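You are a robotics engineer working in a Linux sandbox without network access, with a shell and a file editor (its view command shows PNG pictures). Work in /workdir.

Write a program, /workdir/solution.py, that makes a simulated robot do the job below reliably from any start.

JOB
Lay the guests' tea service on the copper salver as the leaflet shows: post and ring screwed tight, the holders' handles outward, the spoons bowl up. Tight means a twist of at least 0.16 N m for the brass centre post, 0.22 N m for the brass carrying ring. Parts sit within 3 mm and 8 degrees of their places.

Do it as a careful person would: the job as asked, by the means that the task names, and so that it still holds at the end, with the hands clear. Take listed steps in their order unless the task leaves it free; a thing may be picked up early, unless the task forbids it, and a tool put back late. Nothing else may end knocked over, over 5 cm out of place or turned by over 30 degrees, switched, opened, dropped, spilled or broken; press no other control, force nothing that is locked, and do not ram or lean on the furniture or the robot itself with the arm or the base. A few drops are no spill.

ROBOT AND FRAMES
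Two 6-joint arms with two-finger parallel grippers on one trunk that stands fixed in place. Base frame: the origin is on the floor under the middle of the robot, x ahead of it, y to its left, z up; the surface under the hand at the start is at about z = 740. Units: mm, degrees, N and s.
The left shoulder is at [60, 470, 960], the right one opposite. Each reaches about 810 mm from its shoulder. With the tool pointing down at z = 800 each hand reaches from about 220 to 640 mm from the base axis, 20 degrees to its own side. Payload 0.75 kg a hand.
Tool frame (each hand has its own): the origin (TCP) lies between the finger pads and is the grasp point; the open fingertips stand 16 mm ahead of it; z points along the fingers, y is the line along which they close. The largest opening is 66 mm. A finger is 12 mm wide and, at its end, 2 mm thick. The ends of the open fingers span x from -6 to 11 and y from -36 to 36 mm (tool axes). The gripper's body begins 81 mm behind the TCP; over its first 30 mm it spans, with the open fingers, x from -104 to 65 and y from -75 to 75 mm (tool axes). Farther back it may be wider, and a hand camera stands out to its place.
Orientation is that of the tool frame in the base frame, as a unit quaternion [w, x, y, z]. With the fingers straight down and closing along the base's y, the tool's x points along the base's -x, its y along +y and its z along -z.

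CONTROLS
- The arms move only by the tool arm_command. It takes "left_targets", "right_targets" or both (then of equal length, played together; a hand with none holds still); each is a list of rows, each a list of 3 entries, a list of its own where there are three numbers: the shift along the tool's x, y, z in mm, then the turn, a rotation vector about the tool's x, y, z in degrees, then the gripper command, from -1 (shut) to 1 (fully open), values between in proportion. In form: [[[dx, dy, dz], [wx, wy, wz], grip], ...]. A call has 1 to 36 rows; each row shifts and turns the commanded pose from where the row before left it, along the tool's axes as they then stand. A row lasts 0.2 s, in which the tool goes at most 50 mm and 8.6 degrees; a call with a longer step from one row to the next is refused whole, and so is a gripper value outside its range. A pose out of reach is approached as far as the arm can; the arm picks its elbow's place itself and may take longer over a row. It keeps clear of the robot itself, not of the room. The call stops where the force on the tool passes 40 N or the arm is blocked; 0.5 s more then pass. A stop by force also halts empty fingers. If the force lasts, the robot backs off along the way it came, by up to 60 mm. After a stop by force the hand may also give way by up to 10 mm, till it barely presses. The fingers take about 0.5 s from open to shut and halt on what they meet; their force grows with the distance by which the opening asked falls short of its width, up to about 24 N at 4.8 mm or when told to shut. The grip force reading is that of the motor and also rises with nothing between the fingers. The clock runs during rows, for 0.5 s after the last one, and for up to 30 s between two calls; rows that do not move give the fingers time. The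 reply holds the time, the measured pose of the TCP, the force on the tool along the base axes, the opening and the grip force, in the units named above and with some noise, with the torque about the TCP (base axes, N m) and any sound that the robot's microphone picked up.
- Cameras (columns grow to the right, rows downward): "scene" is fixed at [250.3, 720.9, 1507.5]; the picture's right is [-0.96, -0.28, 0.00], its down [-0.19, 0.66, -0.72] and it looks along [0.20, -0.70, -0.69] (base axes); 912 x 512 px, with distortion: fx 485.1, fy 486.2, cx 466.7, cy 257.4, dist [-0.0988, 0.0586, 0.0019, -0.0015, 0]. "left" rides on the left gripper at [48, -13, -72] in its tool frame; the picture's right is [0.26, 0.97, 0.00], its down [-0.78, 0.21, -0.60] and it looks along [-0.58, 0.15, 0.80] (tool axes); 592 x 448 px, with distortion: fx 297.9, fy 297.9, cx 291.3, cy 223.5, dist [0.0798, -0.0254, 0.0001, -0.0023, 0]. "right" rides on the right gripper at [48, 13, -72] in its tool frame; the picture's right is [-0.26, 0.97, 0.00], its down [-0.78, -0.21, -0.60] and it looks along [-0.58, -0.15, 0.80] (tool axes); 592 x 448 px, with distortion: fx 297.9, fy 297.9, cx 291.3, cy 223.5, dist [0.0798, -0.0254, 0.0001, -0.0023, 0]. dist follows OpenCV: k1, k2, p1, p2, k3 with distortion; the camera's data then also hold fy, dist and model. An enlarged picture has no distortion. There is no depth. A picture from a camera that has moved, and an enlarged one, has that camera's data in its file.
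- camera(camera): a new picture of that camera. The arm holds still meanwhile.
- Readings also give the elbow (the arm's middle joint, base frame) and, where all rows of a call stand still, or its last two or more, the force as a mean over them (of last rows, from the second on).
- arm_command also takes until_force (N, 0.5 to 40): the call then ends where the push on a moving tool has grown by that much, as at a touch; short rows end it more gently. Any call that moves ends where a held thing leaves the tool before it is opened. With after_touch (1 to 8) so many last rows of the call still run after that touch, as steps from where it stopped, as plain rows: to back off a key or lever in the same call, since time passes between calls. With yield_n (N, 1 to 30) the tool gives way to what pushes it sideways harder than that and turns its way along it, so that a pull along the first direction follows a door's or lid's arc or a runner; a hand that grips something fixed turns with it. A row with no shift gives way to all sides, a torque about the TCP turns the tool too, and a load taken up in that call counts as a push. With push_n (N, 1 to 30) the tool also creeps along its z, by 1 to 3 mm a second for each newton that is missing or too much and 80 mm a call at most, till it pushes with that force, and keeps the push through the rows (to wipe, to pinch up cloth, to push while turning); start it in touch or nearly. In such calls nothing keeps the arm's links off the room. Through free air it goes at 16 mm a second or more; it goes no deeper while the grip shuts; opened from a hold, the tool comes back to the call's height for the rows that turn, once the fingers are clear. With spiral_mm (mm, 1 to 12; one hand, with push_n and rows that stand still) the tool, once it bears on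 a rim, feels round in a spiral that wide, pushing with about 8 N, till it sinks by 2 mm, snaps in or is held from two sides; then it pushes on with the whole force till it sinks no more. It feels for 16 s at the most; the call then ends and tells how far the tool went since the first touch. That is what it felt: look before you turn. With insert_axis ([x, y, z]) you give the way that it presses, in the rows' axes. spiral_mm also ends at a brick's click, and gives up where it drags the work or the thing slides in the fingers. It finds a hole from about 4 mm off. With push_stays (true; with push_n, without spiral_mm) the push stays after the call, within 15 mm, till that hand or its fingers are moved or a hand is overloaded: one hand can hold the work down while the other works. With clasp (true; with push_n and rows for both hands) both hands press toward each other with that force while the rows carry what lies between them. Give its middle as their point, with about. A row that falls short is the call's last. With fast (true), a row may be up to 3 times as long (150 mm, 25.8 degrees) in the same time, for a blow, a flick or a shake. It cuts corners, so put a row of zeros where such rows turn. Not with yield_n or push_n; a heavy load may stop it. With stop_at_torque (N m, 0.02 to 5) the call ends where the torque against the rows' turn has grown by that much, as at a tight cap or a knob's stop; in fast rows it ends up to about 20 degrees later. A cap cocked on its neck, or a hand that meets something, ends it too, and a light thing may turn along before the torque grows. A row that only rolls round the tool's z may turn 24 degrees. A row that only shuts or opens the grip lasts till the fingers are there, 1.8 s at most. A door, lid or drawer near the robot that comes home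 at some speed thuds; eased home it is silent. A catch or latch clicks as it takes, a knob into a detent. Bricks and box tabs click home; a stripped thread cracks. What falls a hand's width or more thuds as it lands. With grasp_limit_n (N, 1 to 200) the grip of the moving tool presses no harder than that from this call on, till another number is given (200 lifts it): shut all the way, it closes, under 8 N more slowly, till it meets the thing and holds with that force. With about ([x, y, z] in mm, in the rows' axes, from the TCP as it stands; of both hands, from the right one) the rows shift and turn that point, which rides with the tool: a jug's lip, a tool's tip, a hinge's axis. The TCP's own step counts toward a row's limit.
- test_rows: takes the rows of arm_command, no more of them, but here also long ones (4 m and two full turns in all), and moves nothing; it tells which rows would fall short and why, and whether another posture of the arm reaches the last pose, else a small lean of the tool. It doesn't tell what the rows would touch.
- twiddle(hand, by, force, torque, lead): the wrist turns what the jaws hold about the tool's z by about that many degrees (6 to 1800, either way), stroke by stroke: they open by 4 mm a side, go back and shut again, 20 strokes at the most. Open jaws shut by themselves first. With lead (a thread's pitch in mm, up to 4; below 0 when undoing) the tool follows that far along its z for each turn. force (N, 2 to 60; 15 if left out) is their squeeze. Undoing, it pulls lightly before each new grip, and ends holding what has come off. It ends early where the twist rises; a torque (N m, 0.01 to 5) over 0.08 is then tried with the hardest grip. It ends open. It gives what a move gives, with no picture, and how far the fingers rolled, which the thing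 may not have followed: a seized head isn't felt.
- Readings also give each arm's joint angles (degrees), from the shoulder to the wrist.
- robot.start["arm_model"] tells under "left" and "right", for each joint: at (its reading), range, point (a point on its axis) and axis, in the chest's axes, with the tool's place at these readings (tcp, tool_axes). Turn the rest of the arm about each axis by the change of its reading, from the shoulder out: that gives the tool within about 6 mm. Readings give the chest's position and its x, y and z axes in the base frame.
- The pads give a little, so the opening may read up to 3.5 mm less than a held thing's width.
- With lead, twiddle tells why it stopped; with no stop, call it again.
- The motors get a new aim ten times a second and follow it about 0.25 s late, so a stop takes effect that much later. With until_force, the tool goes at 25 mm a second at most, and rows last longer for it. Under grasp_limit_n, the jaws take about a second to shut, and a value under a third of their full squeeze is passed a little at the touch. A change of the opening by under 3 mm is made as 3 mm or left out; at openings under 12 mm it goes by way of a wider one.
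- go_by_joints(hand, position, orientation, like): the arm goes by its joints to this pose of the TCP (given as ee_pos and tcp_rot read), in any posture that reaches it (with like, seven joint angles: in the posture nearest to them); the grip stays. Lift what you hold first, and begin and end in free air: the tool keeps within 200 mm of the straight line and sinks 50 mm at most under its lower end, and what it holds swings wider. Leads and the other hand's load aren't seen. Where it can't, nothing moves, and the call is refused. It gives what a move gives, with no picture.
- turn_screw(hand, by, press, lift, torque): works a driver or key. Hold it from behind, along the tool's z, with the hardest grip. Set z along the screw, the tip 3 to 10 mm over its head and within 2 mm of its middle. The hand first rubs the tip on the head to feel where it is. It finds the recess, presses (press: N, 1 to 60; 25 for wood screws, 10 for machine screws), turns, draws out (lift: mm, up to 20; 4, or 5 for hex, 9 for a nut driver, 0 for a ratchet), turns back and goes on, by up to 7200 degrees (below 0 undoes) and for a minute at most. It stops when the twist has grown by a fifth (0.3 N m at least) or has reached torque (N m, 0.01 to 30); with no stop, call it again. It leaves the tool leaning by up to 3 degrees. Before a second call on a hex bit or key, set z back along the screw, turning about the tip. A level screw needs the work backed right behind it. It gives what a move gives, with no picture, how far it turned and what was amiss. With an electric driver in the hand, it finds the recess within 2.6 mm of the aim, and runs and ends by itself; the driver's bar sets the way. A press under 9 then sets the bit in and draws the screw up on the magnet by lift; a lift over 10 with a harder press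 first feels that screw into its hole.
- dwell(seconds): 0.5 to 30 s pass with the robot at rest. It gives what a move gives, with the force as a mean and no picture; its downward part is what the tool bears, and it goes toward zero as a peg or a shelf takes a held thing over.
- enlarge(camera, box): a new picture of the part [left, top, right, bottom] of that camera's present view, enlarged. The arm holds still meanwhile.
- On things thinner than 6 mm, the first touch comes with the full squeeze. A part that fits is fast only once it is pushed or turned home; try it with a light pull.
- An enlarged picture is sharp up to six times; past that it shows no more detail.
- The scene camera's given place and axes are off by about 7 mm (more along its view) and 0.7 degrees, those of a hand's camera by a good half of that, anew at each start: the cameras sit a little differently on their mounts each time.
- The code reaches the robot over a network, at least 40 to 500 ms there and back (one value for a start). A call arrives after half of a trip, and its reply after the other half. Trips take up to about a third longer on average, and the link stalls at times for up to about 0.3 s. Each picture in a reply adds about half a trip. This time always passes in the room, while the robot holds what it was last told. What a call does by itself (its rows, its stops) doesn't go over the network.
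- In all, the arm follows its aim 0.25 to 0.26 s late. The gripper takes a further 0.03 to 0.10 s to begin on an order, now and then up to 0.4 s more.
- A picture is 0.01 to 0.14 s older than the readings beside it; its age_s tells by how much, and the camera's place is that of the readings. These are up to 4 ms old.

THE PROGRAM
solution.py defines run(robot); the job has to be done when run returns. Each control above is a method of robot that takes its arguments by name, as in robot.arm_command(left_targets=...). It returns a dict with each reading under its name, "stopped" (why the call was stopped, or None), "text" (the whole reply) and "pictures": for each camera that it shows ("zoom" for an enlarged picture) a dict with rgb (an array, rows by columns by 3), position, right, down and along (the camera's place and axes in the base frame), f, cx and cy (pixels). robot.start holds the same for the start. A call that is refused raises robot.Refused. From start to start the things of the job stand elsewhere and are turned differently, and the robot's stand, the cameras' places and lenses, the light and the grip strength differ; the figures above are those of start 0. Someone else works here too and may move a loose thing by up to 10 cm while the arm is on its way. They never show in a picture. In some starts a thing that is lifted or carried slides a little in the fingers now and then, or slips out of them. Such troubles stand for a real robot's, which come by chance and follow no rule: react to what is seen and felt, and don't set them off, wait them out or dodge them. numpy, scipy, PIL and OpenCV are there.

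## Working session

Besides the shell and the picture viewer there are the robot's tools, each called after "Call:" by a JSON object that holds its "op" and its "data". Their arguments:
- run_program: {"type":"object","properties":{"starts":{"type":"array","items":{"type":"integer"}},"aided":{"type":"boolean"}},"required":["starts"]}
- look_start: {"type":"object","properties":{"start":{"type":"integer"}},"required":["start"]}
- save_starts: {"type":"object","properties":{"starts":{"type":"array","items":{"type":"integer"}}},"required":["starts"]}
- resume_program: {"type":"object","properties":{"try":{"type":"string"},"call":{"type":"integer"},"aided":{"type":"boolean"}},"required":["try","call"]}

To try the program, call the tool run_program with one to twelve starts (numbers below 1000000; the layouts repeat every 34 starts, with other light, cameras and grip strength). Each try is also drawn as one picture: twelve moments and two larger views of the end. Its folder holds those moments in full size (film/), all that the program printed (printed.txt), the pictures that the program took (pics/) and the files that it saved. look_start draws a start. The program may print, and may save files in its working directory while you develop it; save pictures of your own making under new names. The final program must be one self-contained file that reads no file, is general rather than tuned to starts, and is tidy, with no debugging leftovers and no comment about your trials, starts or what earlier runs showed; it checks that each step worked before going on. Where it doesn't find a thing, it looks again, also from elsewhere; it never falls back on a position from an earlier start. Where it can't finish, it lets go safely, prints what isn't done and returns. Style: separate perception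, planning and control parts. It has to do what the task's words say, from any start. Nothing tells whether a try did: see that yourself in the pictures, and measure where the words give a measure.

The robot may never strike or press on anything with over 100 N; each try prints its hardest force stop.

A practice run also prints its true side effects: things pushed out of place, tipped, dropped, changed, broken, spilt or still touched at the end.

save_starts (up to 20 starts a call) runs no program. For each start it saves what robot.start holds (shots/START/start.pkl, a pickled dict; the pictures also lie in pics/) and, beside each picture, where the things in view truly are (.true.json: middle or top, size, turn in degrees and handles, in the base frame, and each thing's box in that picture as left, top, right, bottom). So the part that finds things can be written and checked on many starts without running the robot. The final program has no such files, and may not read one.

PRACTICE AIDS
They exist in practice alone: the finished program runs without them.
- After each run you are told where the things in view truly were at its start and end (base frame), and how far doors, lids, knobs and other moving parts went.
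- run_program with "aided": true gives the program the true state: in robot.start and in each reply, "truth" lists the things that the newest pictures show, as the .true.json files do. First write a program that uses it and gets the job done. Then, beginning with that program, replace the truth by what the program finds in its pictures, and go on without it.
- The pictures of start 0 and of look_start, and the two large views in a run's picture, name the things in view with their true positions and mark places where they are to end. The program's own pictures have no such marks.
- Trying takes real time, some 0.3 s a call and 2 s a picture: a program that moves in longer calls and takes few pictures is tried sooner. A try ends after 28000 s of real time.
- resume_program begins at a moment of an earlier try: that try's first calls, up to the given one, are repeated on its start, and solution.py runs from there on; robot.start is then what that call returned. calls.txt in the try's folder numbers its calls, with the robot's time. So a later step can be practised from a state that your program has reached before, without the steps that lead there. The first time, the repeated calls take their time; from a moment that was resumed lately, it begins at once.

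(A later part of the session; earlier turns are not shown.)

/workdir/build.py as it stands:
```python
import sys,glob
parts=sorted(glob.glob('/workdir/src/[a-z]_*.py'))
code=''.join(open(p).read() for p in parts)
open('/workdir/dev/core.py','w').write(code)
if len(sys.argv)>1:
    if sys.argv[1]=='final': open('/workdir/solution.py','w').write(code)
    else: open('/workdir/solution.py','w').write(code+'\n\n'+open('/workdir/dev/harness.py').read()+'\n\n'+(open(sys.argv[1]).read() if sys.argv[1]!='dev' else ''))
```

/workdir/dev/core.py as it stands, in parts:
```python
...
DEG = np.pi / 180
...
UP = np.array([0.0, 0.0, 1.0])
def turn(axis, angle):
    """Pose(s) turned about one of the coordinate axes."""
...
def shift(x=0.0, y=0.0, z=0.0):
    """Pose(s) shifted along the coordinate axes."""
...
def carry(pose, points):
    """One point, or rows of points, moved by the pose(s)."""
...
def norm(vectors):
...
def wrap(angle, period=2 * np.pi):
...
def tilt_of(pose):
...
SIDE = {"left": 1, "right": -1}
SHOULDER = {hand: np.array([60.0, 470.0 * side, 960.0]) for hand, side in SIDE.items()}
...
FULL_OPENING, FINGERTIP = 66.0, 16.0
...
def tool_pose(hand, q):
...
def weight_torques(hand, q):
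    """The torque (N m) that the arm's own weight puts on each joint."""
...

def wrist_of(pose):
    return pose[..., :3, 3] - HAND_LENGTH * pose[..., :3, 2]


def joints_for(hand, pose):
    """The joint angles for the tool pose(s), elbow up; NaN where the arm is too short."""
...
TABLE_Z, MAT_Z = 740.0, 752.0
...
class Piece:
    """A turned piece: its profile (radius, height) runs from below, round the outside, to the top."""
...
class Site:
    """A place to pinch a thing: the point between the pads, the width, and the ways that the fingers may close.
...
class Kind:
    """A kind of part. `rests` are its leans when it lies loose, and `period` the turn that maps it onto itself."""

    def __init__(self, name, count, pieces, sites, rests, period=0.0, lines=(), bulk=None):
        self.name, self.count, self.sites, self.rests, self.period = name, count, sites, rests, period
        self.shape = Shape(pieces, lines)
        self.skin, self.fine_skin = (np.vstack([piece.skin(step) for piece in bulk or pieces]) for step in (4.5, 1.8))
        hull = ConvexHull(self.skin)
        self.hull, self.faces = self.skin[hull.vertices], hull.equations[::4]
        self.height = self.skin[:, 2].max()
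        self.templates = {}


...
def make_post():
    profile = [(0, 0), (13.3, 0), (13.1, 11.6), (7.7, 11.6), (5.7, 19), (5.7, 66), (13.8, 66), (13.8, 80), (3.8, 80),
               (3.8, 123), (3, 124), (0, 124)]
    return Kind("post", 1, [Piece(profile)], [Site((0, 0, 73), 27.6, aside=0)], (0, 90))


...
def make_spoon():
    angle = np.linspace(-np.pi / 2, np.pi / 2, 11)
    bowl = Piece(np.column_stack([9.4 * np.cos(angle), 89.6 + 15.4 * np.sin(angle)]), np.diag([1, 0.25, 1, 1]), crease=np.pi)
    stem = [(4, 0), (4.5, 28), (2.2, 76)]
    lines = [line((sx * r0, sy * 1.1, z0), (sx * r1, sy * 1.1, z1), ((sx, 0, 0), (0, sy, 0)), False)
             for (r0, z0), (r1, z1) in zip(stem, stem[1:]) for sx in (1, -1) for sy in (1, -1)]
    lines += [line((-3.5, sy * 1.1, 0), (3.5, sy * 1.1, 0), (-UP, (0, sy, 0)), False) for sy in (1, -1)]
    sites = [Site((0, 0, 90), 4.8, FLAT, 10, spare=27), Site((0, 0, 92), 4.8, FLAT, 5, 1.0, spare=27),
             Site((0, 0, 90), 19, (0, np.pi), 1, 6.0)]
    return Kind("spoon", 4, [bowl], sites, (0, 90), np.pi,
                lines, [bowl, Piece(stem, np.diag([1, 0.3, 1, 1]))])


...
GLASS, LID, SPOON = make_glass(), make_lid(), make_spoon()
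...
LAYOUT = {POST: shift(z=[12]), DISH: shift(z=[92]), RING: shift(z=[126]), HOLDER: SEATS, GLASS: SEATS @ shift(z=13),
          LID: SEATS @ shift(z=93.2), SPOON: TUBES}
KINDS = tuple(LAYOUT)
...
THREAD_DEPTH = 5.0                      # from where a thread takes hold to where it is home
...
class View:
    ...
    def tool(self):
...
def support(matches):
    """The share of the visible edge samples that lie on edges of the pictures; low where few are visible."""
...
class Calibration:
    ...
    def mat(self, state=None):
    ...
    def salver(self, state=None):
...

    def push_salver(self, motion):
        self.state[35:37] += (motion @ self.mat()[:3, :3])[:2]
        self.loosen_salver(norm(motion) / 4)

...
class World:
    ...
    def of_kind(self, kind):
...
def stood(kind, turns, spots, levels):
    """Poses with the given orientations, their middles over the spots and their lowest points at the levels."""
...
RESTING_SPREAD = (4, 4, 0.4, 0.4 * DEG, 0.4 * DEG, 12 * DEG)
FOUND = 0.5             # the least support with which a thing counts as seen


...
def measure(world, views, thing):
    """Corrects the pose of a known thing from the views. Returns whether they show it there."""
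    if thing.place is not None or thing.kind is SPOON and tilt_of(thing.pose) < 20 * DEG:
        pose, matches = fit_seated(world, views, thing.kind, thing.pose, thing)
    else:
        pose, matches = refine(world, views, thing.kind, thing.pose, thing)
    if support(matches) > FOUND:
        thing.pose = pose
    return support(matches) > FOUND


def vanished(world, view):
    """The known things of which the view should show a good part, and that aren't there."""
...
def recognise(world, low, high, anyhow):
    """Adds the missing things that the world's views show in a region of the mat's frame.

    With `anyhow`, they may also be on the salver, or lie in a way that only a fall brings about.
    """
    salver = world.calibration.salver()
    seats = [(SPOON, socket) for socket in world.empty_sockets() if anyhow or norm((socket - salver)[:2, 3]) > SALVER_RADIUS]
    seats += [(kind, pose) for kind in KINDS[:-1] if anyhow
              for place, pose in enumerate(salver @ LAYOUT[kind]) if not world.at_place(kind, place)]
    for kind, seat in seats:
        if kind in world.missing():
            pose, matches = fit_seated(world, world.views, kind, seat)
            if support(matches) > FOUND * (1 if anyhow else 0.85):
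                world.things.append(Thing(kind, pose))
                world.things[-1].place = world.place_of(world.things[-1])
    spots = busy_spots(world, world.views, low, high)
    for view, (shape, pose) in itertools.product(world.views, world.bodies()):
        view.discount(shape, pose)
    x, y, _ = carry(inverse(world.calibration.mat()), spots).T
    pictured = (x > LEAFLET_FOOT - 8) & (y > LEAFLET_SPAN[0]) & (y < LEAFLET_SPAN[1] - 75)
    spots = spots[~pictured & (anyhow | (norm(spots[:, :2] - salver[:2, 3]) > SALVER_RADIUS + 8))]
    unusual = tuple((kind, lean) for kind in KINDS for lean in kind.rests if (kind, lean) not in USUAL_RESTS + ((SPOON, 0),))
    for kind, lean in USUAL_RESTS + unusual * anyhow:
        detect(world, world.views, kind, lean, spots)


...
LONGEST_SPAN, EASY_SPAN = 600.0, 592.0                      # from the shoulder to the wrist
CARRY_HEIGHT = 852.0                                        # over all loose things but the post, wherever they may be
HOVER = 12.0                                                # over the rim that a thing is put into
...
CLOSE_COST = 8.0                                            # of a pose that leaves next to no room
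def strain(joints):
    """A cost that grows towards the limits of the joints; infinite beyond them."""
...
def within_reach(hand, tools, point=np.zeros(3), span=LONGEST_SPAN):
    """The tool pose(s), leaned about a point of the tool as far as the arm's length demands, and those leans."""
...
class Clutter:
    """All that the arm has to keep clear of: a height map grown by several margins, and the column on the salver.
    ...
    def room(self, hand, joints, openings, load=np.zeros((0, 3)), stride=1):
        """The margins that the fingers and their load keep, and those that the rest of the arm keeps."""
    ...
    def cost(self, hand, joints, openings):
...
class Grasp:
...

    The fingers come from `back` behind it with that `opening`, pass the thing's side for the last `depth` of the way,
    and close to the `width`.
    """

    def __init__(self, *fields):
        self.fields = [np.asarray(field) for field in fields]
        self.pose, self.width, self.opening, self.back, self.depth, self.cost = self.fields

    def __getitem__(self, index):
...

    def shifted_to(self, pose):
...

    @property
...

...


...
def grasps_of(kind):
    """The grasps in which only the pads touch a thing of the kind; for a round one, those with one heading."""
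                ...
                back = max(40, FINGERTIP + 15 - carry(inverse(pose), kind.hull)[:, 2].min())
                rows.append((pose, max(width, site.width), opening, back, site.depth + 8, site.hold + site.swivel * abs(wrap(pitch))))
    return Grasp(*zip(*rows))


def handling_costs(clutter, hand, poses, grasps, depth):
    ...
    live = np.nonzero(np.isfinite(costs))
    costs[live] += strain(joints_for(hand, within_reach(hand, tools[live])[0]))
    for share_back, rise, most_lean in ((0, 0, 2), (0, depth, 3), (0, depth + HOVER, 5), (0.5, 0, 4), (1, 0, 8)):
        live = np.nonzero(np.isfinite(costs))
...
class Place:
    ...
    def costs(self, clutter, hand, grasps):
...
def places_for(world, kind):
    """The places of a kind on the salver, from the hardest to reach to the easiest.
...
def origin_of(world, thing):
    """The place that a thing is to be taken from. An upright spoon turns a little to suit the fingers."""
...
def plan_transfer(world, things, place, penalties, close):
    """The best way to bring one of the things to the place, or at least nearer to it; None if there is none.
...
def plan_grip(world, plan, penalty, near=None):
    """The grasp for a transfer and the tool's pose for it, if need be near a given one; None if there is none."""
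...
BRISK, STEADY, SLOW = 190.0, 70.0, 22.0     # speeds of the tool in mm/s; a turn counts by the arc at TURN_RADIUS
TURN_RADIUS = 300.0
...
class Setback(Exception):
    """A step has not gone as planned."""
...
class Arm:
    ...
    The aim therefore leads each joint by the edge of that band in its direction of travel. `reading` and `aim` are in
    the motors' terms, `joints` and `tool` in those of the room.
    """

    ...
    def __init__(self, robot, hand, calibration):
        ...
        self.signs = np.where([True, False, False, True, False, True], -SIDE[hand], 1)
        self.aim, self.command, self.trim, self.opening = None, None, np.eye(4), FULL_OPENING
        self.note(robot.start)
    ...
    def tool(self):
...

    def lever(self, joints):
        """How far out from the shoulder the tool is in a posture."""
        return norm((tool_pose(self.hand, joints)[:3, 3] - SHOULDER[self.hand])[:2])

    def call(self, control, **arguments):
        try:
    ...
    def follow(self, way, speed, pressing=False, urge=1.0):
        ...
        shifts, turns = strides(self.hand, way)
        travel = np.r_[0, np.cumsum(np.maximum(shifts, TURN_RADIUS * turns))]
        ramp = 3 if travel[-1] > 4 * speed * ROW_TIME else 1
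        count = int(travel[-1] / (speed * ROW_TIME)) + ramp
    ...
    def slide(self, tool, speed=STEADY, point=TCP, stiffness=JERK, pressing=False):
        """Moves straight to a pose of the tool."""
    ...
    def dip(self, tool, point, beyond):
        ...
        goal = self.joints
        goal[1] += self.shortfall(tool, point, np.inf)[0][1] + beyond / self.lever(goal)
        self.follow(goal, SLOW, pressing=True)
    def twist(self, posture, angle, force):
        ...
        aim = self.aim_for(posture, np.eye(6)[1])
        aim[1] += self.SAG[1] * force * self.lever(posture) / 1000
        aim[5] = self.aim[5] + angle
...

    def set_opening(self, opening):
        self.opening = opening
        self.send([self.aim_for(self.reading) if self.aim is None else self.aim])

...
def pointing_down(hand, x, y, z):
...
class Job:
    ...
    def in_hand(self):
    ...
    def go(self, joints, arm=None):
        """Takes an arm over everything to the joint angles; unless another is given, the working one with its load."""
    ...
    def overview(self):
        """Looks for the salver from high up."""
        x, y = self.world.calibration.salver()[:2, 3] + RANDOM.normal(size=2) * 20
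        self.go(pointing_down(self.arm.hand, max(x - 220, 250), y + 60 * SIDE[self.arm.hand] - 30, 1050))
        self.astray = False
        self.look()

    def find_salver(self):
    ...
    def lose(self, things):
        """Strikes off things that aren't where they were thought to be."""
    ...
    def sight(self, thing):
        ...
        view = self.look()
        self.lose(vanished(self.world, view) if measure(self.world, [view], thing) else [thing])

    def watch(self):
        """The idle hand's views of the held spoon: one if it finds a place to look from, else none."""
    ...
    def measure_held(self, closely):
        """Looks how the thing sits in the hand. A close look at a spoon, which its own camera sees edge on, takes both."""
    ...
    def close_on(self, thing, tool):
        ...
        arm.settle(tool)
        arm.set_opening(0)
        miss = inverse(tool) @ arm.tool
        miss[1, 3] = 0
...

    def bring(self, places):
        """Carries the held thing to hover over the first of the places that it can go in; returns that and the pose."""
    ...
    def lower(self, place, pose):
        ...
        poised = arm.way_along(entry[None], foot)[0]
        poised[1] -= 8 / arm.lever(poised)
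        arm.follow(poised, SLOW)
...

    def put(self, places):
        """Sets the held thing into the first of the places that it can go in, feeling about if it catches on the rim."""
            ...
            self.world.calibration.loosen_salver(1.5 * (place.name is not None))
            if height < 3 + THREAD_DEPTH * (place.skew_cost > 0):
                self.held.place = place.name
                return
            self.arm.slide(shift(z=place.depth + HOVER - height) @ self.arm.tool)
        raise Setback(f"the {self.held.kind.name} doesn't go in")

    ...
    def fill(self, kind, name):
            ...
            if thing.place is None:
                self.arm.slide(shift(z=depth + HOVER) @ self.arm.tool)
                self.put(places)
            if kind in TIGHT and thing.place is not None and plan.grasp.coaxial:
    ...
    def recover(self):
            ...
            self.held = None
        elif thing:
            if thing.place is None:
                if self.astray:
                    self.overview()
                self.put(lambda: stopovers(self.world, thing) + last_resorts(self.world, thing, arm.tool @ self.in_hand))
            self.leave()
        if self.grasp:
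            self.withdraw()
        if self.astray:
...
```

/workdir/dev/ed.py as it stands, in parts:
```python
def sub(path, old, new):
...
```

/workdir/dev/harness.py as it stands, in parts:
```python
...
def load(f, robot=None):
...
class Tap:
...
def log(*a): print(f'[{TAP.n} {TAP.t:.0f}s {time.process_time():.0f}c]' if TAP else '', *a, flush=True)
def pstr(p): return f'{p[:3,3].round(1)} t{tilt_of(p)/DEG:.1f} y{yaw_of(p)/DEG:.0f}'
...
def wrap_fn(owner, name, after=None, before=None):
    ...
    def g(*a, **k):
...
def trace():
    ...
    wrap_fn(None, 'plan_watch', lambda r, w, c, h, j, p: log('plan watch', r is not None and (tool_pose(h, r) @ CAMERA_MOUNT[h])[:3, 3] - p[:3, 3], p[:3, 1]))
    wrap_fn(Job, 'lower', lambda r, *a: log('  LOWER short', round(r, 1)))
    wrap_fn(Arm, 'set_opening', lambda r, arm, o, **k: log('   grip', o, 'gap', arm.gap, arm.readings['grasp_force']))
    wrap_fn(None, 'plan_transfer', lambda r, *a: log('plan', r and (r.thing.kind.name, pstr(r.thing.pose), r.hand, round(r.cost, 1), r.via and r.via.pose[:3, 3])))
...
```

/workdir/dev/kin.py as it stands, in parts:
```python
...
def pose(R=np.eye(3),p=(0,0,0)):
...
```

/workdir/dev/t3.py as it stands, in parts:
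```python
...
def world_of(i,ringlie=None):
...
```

```bash
cd /workdir; cat dev/rp.py; cat dev/t3.py; cat dev/lg.sh
```

```text
# replay helpers: from rp import *
import sys,os,glob
exec(open('/workdir/dev/core.py').read()); exec(open('/workdir/dev/harness.py').read())
sys.path.insert(0,'/workdir'); from montage import montage
def rundir(r):
    if isinstance(r,str) and '_' in r: return '/workdir/runs/'+r
    return glob.glob(f'/workdir/runs/{int(r):03d}_*')[0]
def look(r,n,locate=True):
    d=rundir(r); cal,things,held,hand,joints,opening,f,c,*bs=load(f'{d}/look_{n}.pkl')
    rgb=cv2.imread(f'{d}/look_{n}.png')[...,::-1]; v=View(hand,dict(rgb=rgb,f=f,cx=c[0],cy=c[1]),joints,opening); v.rgb=rgb; v.call=n; v.beside=bs[0] if bs else None
    w=World(); w.calibration,w.things=cal,things
    if locate: v.ok=w.locate(v,held)
    return w,v,held
def looks(r): return sorted(int(f.split('_')[-1][:-4]) for f in glob.glob(rundir(r)+'/look_*.pkl'))
def crop(im,v,p,half,k):
    u=(v.project(carry(inverse(v.camera),p))*k).astype(int); x0=int(np.clip(u[0]-half,0,max(0,im.shape[1]-2*half))); y0=int(np.clip(u[1]-half,0,max(0,im.shape[0]-2*half))); return im[y0:y0+2*half,x0:x0+2*half]
def survey(r,lo,hi):
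    vs=[]
    for n in looks(r):
        if lo<=n<=hi:
            w,v,held=look(r,n); vs.append((v,w.calibration.mat()))
    for v,m in vs: v.camera=w.calibration.mat()@inverse(m)@v.camera
    w.views=[v for v,m in vs]; return w
# offline planning feasibility from truth layouts
from dbg import *
import os; os.chdir('/workdir'); from lay import truth
def world_of(i,ringlie=None):
    T=truth(i); w=World(); c=[t for t in T if 'salver' in t['name']][0]['centre']; w.calibration.state[32:34]=c[:2]; M=w.calibration.mat(); rng=np.random.default_rng(i)
    for t in T:
        n=t['name'].split()[-1]; k={'holder':HOLDER,'glass':GLASS,'lid':LID,'dish':DISH}.get(n)
        if k is None: continue
        yaw=t['yaw']*DEG; R=turn(Z,yaw)
        if t['tilt']>60: R=turn(Z,yaw+np.pi/2*(1 if i%2 else -1))@turn(X,t['tilt']*DEG)
        elif t['tilt']>3:
            d=carry(inverse(M),np.array(t['centre'],float)); out=np.array([-1.,0,0]) if d[0]<-135 else np.array([0,np.sign(d[1]),0])
            R=turned_about(np.zeros(3),np.cross(UP,out)*t['tilt']*DEG)@R
        P=shift(*(np.array(t['centre'])-carry(R,k.shape.centre)))@R
        w.things.append(Thing(k,P))
    w.things+=[Thing(LID,M@shift(139,-318)) for _ in range(4-len(w.of_kind(LID)))]
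    w.things+=[Thing(SPOON,s@turn(Z,np.pi/2)) for s in M@STANDS]+[Thing(POST,M@shift(73,-205))]
    if i%2: R=stood(RING,turn(Z,[rng.uniform(0,6.3)])@turn(X,99*DEG),carry(M,[[-4,-190.,0]]),np.array([MAT_Z]))[0,0]
    else: R=M@shift(-4,-205)@turn(Z,rng.uniform(0,3))
    w.things.append(Thing(RING,R)); return w
if __name__=='__main__':
  for k in KINDS: t=time.time(); print(k.name,len(grasps_of(k).width),round(time.time()-t,1),end='; ')
  print()
  for i in map(int,sys.argv[1:]):
    w=world_of(i); o=f'{i} {w.calibration.state[32:34]}: '; t0=time.time()
    pp=plan_pull(w)
    if pp: o+=f'pull {pp[2].round()}'; w.calibration.push_salver(pp[2])
    for k in KINDS:
        if os.environ.get('ONLY') and k.name not in os.environ['ONLY']:
            for n,(t,p) in enumerate(zip(w.of_kind(k),w.calibration.salver()@LAYOUT[k])): t.pose,t.place=p,n
            continue
        o+=' |'+k.name[:3]
        for n in [p.name for p in places_for(w,k)]:
            for att in range(4):
                pl=[p for p in places_for(w,k) if p.name==n][0]
                th=[t for t in w.of_kind(k) if t.place is None]; th=[t for t in th if on_salver(w,t)] or th
                if not th: o+=' nothing'; break
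                P=plan_transfer(w,th,pl,{},np.inf) or plan_transfer(w,th,pl,{},CLOSE_COST)
                if P is None: o+=f' {n}:NONE'; break
                gi,tool=plan_grip(w,P,0); g=grasps_of(k)[gi]; cl=Clutter(w,P.thing)
                sock=lambda p:('T0 T1 T2 T3 S0 S1 S2 S3'.split()[norm(w.sockets()[:,:2,3]-p[:2,3]).argmin()])
                if P.tipping: pl.allow_tipping()
                r=plan_release(cl,P.hand,g,[P.via or pl]); o+=(' '+sock(P.thing.pose)+'>'+sock(r[1]) if k is SPOON else ''); P.thing.pose=r[1]
                a=joints_for(P.hand,within_reach(P.hand,shift(z=50)@tool)[0]); b=joints_for(P.hand,within_reach(P.hand,shift(z=r[0].depth+HOVER)@r[1]@g.pose)[0])
                rt=plan_route(cl,P.hand,a,b,g.width,carry(inverse(g.pose),k.skin))
                o+=f" {n}{P.hand[0].upper()}{'~' if P.via else ''}{P.cost:.1f}(w{g.width:.0f},{180-tilt_of(g.pose)/DEG:.0f}°)"+('' if rt else 'NOROUTE')
                if P.via is None: P.thing.place=n; break
    print(o,round(time.time()-t0),'s',flush=True)
#!/bin/bash
# lg.sh RUN [brief|mid|all] [from] [to]
f=/workdir/runs/$1/out.txt; m=${2:-brief}
case $m in
brief) p='FILL|PLACE|SETBACK|RECOG|    T |VANISH|NOT SEEN|  ! |Trace|Error|  File|DUE|Not done|laid|Giving|end$|LOWER';;
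mid) p='FILL|PLACE|SETBACK|RECOG|    T |VANISH|  ! |Trace|Error|  File|DUE|Not done|laid|Giving|end$|LOWER|plan|held|seated|refine|grip|release|False';;
all) p='.';;
esac
awk -v a=${3:-0} -v b=${4:-99999} '{ if (match($0,/^\[[0-9]+ /)) n=substr($0,2,RLENGTH-2)+0; if (n>=a && n<=b) print }' $f | grep -E "$p" | sed -e 's/np.float64//g; s/np.int64//g; s/array//g; s/  */ /g; s/ [0-9]*c\]/]/' | cut -c1-${W:-170}
```

```bash
cd /workdir/dev; cat > /tmp/e1.py <<'EOF'
from ed import *
sub('a', '''def wrist_of(pose):''', '''def lever_of(hand, q):
    """How far out from the shoulder the tool is."""
    return norm((tool_pose(hand, q)[..., :3, 3] - SHOULDER[hand])[..., :2])


def effort(hand, q, mass):
    """The torque (N m) that the shoulder's motor bears with so many kg in the hand."""
    return np.abs(weight_torques(hand, q)[..., 1]) + 9.81e-3 * mass * lever_of(hand, q)


def wrist_of(pose):''')
sub('b', '''    """A kind of part. `rests` are its leans when it lies loose, and `period` the turn that maps it onto itself."""

    def __init__(self, name, count, pieces, sites, rests, period=0.0, lines=(), bulk=None):
        self.name, self.count, self.sites, self.rests, self.period = name, count, sites, rests, period
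''', '''    """A kind of part. `rests` are its leans when it lies loose, and `period` the turn that maps it onto itself."""

    def __init__(self, name, count, pieces, sites, rests, period=0.0, lines=(), bulk=None, mass=0.08):
        self.name, self.count, self.sites, self.rests, self.period, self.mass = name, count, sites, rests, period, mass
''')
sub('b', '''[Site((0, 0, 73), 27.6, aside=0)], (0, 90))''', '''[Site((0, 0, 73), 27.6, aside=0)], (0, 90), mass=0.24)''')
sub('b', '''    return Kind("spoon", 4, [bowl], sites, (0, 90), np.pi,
                lines, [bowl, Piece(stem, np.diag([1, 0.3, 1, 1]))])''', '''    return Kind("spoon", 4, [bowl], sites, (0, 90), np.pi, lines, [bowl, Piece(stem, np.diag([1, 0.3, 1, 1]))], 0.02)''')
sub('d', '''CARRY_HEIGHT = 852.0 ''', '''EASY_EFFORT, MOST_EFFORT = 10.2, 11.9                       # N m; between these the shoulder lifts only slowly
CARRY_HEIGHT = 852.0 ''')
sub('d', '''    and close to the `width`.
    """''', '''    and close to the `width`. `mass` is that of the thing.
    """''')
sub('d', '''self.back, self.depth, self.cost = self.fields''', '''self.back, self.depth, self.cost, self.mass = self.fields''')
sub('d', '''                rows.append((pose, max(width, site.width), opening, back, site.depth + 8, site.hold + site.swivel * abs(wrap(pitch))))''',
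'''                cost = site.hold + site.swivel * abs(wrap(pitch))
                rows.append((pose, max(width, site.width), opening, back, site.depth + 8, cost, kind.mass))''')
sub('d', '''    costs[live] += strain(joints_for(hand, within_reach(hand, tools[live])[0]))
''', '''    joints = joints_for(hand, within_reach(hand, tools[live])[0])
    efforts = effort(hand, joints, grasps.mass[live[1]])
    costs[live] += strain(joints) + np.where(efforts < MOST_EFFORT, 2 * np.maximum(efforts - EASY_EFFORT, 0), np.inf)
''')
sub('e', '''    def lever(self, joints):
        """How far out from the shoulder the tool is in a posture."""
        return norm((tool_pose(self.hand, joints)[:3, 3] - SHOULDER[self.hand])[:2])

''', '')
sub('e', '''beyond / self.lever(goal)''', '''beyond / lever_of(self.hand, goal)''')
sub('e', '''force * self.lever(posture)''', '''force * lever_of(self.hand, posture)''')
sub('f', '''8 / arm.lever(poised)''', '''8 / lever_of(arm.hand, poised)''')
sub('e', '''self.trim, self.opening = None, None, np.eye(4), FULL_OPENING''', '''self.trim, self.opening, self.mass = None, None, np.eye(4), FULL_OPENING, 0.0''')
sub('e', '''    the motors' terms, `joints` and `tool` in those of the room.
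''', '''    the motors' terms, `joints` and `tool` in those of the room. `mass` is that of what the hand holds.
''')
sub('e', '''        travel = np.r_[0, np.cumsum(np.maximum(shifts, TURN_RADIUS * turns))]
''', '''        lifting = np.interp(effort(self.hand, way[1:], self.mass), [EASY_EFFORT, MOST_EFFORT], [BRISK, 0.5 * SLOW])
        lifts = -np.diff(way[:, 1]) * lever_of(self.hand, way[1:])
        travel = np.r_[0, np.cumsum(np.max([shifts, TURN_RADIUS * turns, lifts * np.where(lifting < speed, speed / lifting, 0)], 0))]
''')
sub('e', '''    def set_opening(self, opening):
        self.opening = opening
''', '''    def set_opening(self, opening, mass=0.0):
        self.opening, self.mass = opening, mass
''')
sub('f', '''        arm.set_opening(0)
        miss =''', '''        arm.set_opening(0, thing.kind.mass)
        miss =''')
sub('f', '''    def bring(self, places):''', '''    def lift(self, depth):
        """Lifts the held thing out of a place of that depth; in steps, as a lagging shoulder would drag it sideways."""
        arm, start = self.arm, self.arm.tool
        for rise in np.linspace(0, depth + HOVER, int(depth / 13) + 2)[1:]:
            arm.slide(shift(z=rise) @ start, point=self.in_hand[:3, 3])
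            if arm.tool[2, 3] < start[2, 3] + rise - 9:
                raise Setback(f"the {self.held.kind.name} doesn't come up")

    def bring(self, places):''')
sub('f', '''                self.arm.slide(shift(z=depth + HOVER) @ self.arm.tool)
''', '''                self.lift(depth)
''')
sub('f', '''            if height < 3 + THREAD_DEPTH * (place.skew_cost > 0):
                self.held.place = place.name
                return
            self.arm.slide(shift(z=place.depth + HOVER - height) @ self.arm.tool)
''', '''            if height < 3 + THREAD_DEPTH * (place.skew_cost > 0) and not self.beside_socket(place):
                self.held.place = place.name
                return
            self.lift(place.depth - height)
''')
sub('f', '''    def put(self, places):''', '''    def beside_socket(self, place):
        """Whether the held thing is a spoon that has gone down beside its socket rather than into it."""
        if self.held.kind is not SPOON or not place.depth:
            return False
        self.measure_held(True)
        return norm((carry(self.arm.tool @ self.in_hand, place.depth * UP) - place.pose[:3, 3])[:2]) > 6.5

    def put(self, places):''')
sub('f', '''        for rise in np.linspace(0, depth + HOVER, int(depth / 13) + 2)[1:]:''', '''        for rise in np.linspace(0, depth + HOVER, max(int(depth / 13), 0) + 2)[1:]:''')
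sub('f', '''        self.lose(vanished(self.world, view) if measure(self.world, [view], thing) else [thing])''',
'''        views = [view] + (self.watch() if self.watching else [])
        self.lose(vanished(self.world, view) if measure(self.world, views, thing) else [thing])''')
sub('f', '''        self.go(pointing_down(self.arm.hand, max(x - 220, 250), y + 60 * SIDE[self.arm.hand] - 30, 1050))
        self.astray = False
''', '''        self.go(pointing_down(self.arm.hand, max(x - 220, 250), y + 60 * SIDE[self.arm.hand] - 30, 1050))
        self.world.calibration.loosen_mat(15)
        self.astray = False
''')
sub('c', '''    def push_salver(self, motion):''', '''    def loosen_mat(self, distance):
        self.covariance[32:35, 32:35] += np.diag([distance, distance, distance / 400]) ** 2

    def push_salver(self, motion):''')
sub('f', '''        elif thing:
            if thing.place is None:
                if self.astray:
                    self.overview()
''', '''        elif thing:
            moved = (arm.tool @ self.in_hand - thing.pose)[:3, 3]
            if thing.place is None and norm(moved[:2]) < 8 and moved[2] < origin_of(self.world, thing).depth + 3:
                arm.slide(shift(z=-moved[2]) @ arm.tool, SLOW)
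            elif thing.place is None:
                if self.astray:
                    self.overview()
''')
sub('c', '''    if support(matches) > FOUND:
        thing.pose = pose
    return support(matches) > FOUND
''', '''    seen = support(matches) > (FOUND_THIN if thing.kind is SPOON else FOUND)
    if seen:
        thing.pose = pose
    return seen
''')
sub('c', '''FOUND = 0.5             # the least support with which a thing counts as seen
''', '''FOUND, FOUND_THIN = 0.5, 0.42       # the least support with which a thing counts as seen, and a spoon
''')
sub('c', '''FOUND * (1 if anyhow else 0.85)''', '''(FOUND if anyhow else FOUND_THIN)''')
EOF
python3 /tmp/e1.py 2>&1 || (cp /tmp/e1.py ./_e1.py; python3 _e1.py; rm _e1.py); cd ..; python3 build.py; cd dev; cat dbg.py; (time python3 t3.py 24 23) 2>&1 | cut -c1-900
```

```text
Traceback (most recent call last):
  File "/tmp/e1.py", line 1, in <module>
    from ed import *
ModuleNotFoundError: No module named 'ed'
import sys,pickle,json,time
sys.path.insert(0,'/workdir'); from montage import montage
from core import *
np.set_printoptions(suppress=True,linewidth=200,precision=2)
def cam_of(p):
    T=shift(*p['position']); u,_,vt=np.linalg.svd(np.c_[p['right'],p['down'],p['along']]); T[:3,:3]=u@vt; return T
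def overlay(view,rgb,items,k=2,others=()):
    im=cv2.resize(np.ascontiguousarray(rgb[...,::-1]),None,fx=k,fy=k,interpolation=cv2.INTER_CUBIC); b=inverse(view.camera)
    for shape,pose,col in items:
        s=view.visible_edges(shape,b@pose,[(a,b@c) for a,c,_ in items if c is not pose],4/k*1.5)
        for p in view.project(carry(b@pose,s[:,:3])): cv2.circle(im,tuple((((p+.5)*k-.5)*16).astype(int).tolist()),11,col,-1,cv2.LINE_AA,4)
    return im
def world_items(w): return [(SALVER,w.calibration.salver(),(255,0,255)),(MAT,w.calibration.mat(),(255,0,255))]+[(t.kind.shape,t.pose,(0,255,0)) for t in w.things]
post 38 0.0; dish 25 0.0; ring 394 0.2; holder 1858 2.1; glass 51 0.0; lid 71 0.0; spoon 222 0.1; 
24 [535. 170.]: pull [-37.   7.   0.] |pos 0R~7.3(w28,50°) 0L0.0(w28,0°) |dis 0L0.2(w18,10°) |rin 0L3.7(w40,40°) |hol 0L3.0(w3,15°) 3L1.0(w56,15°) 1L0.6(w56,10°) 2L1.1(w56,15°) |gla 0L0.3(w57,5°) 3L0.1(w57,0°) 1L0.0(w57,0°) 2L0.4(w57,10°) |lid 0L1.1(w13,45°) 3R1.0(w13,50°) 1R~4.2(w13,10°) 1L0.1(w13,10°) 2R2.1(w13,50°) |spo S2>T2 0R~11.4(w5,55°) T2>T0 0L1.4(w5,5°) S1>T2 1R~11.4(w5,60°) T2>T1 1L1.4(w5,5°) S0>T2 3L~10.4(w5,55°) T2>T3 3L2.1(w5,15°) S3>T2 2R2.6(w5,55°) 33 s
23 [435.  20.]: pull [-33.  19.   0.] |pos 0R2.9(w28,35°) |dis 0R0.3(w18,15°) |rin 0R5.1(w40,55°) |hol 0L3.3(w3,20°) 3L4.2(w3,35°) 2L0.6(w56,10°) 1L0.6(w56,15°) |gla 0L0.7(w57,10°) 3L0.9(w57,15°) 2L0.0(w57,0°) 1L0.0(w57,0°) |lid 0R0.3(w13,30°) 3R0.0(w13,0°) 2R0.0(w13,5°) 1R0.8(w13,50°) |spo S0>T1 0R~7.7(w5,20°) T1>T0 0L1.3(w5,0°) S1>T1 1R2.0(w5,20°) S2>T3 3R1.1(w5,15°) S3>T2 2R1.0(w5,5°) 31 s

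real	1m7.572s
user	1m28.652s
sys	0m1.883s
```

```bash
cd /workdir/dev; cat > t40.py <<'EOF'
from rp import *
job,_=load('/workdir/runs/028_start24/state_288.pkl'); w=job.world
print([ (t.kind.name,pstr(t.pose),t.place, t.pose[:3,0]) for t in w.of_kind(SPOON)], w.calibration.salver()[:3,3])
G=grasps_of(SPOON)
th=[t for t in w.of_kind(SPOON) if tilt_of(t.pose)>1][0]
pitch=180-tilt_of(G.pose)/DEG
print('edge grasps', pitch[G.width>10].round(), G.cost[G.width>10].round(1))
for close in (np.inf,8):
  cl=Clutter(w,th,close=close)
  for hand in SIDE:
    c=origin_of(w,th).costs(cl,hand,G)[0]; print(close,hand,[(round(p),round(x,1)) for p,x in zip(pitch,c) if np.isfinite(x)])
tools=th.pose@G.pose; ok=(G.width>10)
print(tools[ok][:,:3,3], tools[ok][:,2,2])
EOF
python3 t40.py; ls ../runs/028_start24/film | head -20
```

```text
[('spoon', '[678.   33.  751.5] t5.5 y85', None, array([0.09, 1.  , 0.01])), ('spoon', '[676.7 -51.1 752.4] t4.4 y89', None, array([ 0.02,  1.  , -0.01])), ('spoon', '[676.6 -93.2 752. ] t4.3 y105', None, array([-0.26,  0.97, -0.02])), ('spoon', '[399.  159.8 758.7] t89.6 y52', None, array([ 0.61,  0.79, -0.  ]))] [505.86 179.75 752.  ]
edge grasps [ 60.  55.  50.  45.  40.  35.  30.  25.  20.  15.  10.   5.   0.   5.  10.  15.  20.  25.  30.  35.  40.  45.  50.  55.  60.  68.  76.  90. 108. 126. 144. 162. 144. 126. 108.  90.  76.  68.  60.  55.  50.  45.  40.
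  35.  30.  25.  20.  15.  10.   5.   0.   5.  10.  15.  20.  25.  30.  35.  40.  45.  50.  55.  60.  68.  76.  90. 108. 126. 144. 162. 144. 126. 108.  90.  76.  68.] [6.5 6.5 6.4 6.4 6.3 6.3 6.3 6.2 6.2 6.1 6.1 6.  6.  6.  6.1 6.1 6.2 6.2 6.3 6.3 6.3 6.4 6.4 6.5 6.5 6.6 6.7 6.8 6.9 7.1 7.3 7.4 7.3 7.1 6.9 6.8 6.7 6.6 6.5 6.5 6.4 6.4 6.3 6.3 6.3 6.2 6.2 6.1 6.1 6.  6.  6.  6.1 6.1
 6.2 6.2 6.3 6.3 6.3 6.4 6.4 6.5 6.5 6.6 6.7 6.8 6.9 7.1 7.3 7.4 7.3 7.1 6.9 6.8 6.7 6.6]
inf left []
inf right []
8 left []
8 right []
[[478.01  98.55 770.89]
 [478.78  97.96 769.97]
 [479.48  97.41 768.97]
 [480.11  96.92 767.9 ]
 [480.66  96.5  766.76]
 [481.13  96.13 765.57]
 [481.52  95.83 764.33]
 [481.82  95.6  763.05]
 [482.04  95.43 761.74]
 [482.16  95.34 760.42]
 [482.19  95.31 759.08]
 [482.12  95.36 757.75]
 [481.97  95.48 756.43]
 [481.72  95.67 755.13]
 [481.39  95.93 753.87]
 [480.97  96.25 752.64]
 [480.47  96.64 751.47]
 [479.89  97.09 750.35]
 [479.23  97.6  749.31]
 [478.51  98.16 748.34]
 [477.72  98.77 747.45]
 [476.87  99.43 746.66]
 [475.98 100.13 745.96]
 [475.03 100.86 745.36]
 [474.05 101.62 744.87]
 [472.42 102.88 744.31]
 [470.75 104.18 744.05]
 [467.81 106.46 744.3 ]
 [464.25 109.21 745.93]
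 [461.27 111.53 748.87]
 [459.15 113.17 752.84]
 [459.51 112.89 766.72]
 [461.84 111.09 770.49]
 [464.97 108.66 773.18]
 [468.61 105.84 774.5 ]
 [472.39 102.91 774.35]
 [475.19 100.74 773.2 ]
 [476.67  99.6  772.17]
 [478.14  98.45 747.91]
 [478.9   97.86 748.84]
 [479.59  97.33 749.85]
 [480.2   96.85 750.93]
 [480.74  96.43 752.08]
 [481.2   96.08 753.28]
 [481.58  95.79 754.53]
 [481.86  95.56 755.81]
 [482.06  95.41 757.12]
 [482.17  95.33 758.45]
 [482.18  95.32 759.78]
 [482.1   95.38 761.11]
 [481.94  95.51 762.43]
 [481.68  95.71 763.72]
 [481.33  95.98 764.98]
 [480.9   96.31 766.2 ]
 [480.38  96.71 767.37]
 [479.79  97.17 768.47]
 [479.12  97.69 769.5 ]
 [478.39  98.26 770.46]
 [477.59  98.88 771.33]
 [476.73  99.54 772.11]
 [475.83 100.25 772.8 ]
 [474.88 100.98 773.38]
 [473.89 101.75 773.85]
 [472.26 103.01 774.38]
 [470.58 104.31 774.61]
 [467.64 106.59 774.3 ]
 [464.11 109.33 772.61]
 [461.15 111.62 769.62]
 [459.08 113.23 765.62]
 [459.6  112.83 751.74]
 [461.96 110.99 748.01]
 [465.12 108.54 745.38]
 [468.77 105.71 744.12]
 [472.55 102.78 744.35]
 [475.34 100.62 745.54]
 [476.81  99.48 746.6 ]] [-0.87 -0.82 -0.77 -0.71 -0.65 -0.58 -0.51 -0.43 -0.35 -0.27 -0.18 -0.09 -0.01  0.08  0.17  0.25  0.34  0.42  0.49  0.57  0.64  0.7   0.76  0.82  0.86  0.92  0.97  1.    0.95  0.81  0.59 -0.3  -0.58 -0.8  -0.95 -1.
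 -0.97 -0.93  0.86  0.82  0.76  0.7   0.64  0.57  0.49  0.42  0.34  0.25  0.17  0.08 -0.01 -0.09 -0.18 -0.27 -0.35 -0.43 -0.51 -0.58 -0.65 -0.71 -0.77 -0.82 -0.87 -0.93 -0.97 -1.   -0.95 -0.8  -0.58  0.32  0.59  0.81
  0.95  1.    0.97  0.92]
00_0s.png
01_28s.png
02_50s.png
03_77s.png
04_109s.png
05_157s.png
06_187s.png
07_233s.png
08_293s.png
09_364s.png
10_434s.png
11_528s.png
```

```bash
cd /workdir/dev; cat > _e.py <<'EOF'
from ed import *
sub('b', '''             Site((0, 0, 90), 19, (0, np.pi), 1, 6.0)]''', '''             *(Site((0, 0, 90), 19, (0, np.pi), 2, 6.0, aside=aside) for aside in (0.3, 6.6))]''')
sub('/workdir/dev/harness.py', "lambda r, arm, o, **k: log('   grip'", "lambda r, arm, o, *a, **k: log('   grip'")
sub('/workdir/dev/harness.py', "    wrap_fn(Job, 'lower',", "    wrap_fn(Job, 'beside_socket', lambda r, job, p: job.held.kind is SPOON and log('  LOWER beside', r, (carry(job.arm.tool @ job.in_hand, p.depth * UP) - p.pose[:3, 3])[:2]))\n    wrap_fn(Job, 'lower',")
EOF
python3 _e.py; cd ..; python3 build.py; python3 build.py dev; cd dev; cat > t41.py <<'EOF'
from t3 import *
w=world_of(6)
for k in KINDS[:-1]:
    for n,(t,p) in enumerate(zip(w.of_kind(k),w.calibration.salver()@LAYOUT[k])): t.pose,t.place=p,n
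M=w.calibration.mat(); th=w.of_kind(SPOON)[0]
for spot,yaw in (((60,-200),0),((60,-200),1.5),((60,-200),3),((60,-200),4.5),((0,-170),1)):
    th.pose=stood(SPOON,turn(Z,[yaw])@turn(X,90*DEG),carry(M,[[*spot,0.]]),np.array([MAT_Z]))[0,0]
    pl=places_for(w,SPOON)[0]; t=time.time()
    P=plan_transfer(w,[th],pl,{},np.inf) or plan_transfer(w,[th],pl,{},CLOSE_COST)
    if P: gi,tool=plan_grip(w,P,0); g=grasps_of(SPOON)[gi]; print(spot,yaw,P.hand,P.cost,P.via and P.via.pose[:3,3],180-tilt_of(g.pose)/DEG,tool[:3,2],time.time()-t)
    else: print(spot,yaw,None)
EOF
python3 t41.py
```

```text
(60, -200) 0 right 26.07479958449753 [418.53  53.53 756.  ] 76.0 [-0.    0.24 -0.97] 2.4831786155700684
(60, -200) 1.5 right 71.28750692032516 [ 486.44 -135.76  754.34] 126.00000000000001 [ 0.59 -0.04 -0.81] 5.01669454574585
(60, -200) 3 right 73.81983595634757 [ 438.44 -171.76  754.34] 144.0 [ 0.11  0.8  -0.59] 4.368822336196899
(60, -200) 4.5 right 66.29981753658483 [ 486.44 -135.76  754.34] 90.00000000000001 [-0.  0. -1.] 4.65212869644165
(0, -170) 1 None
```

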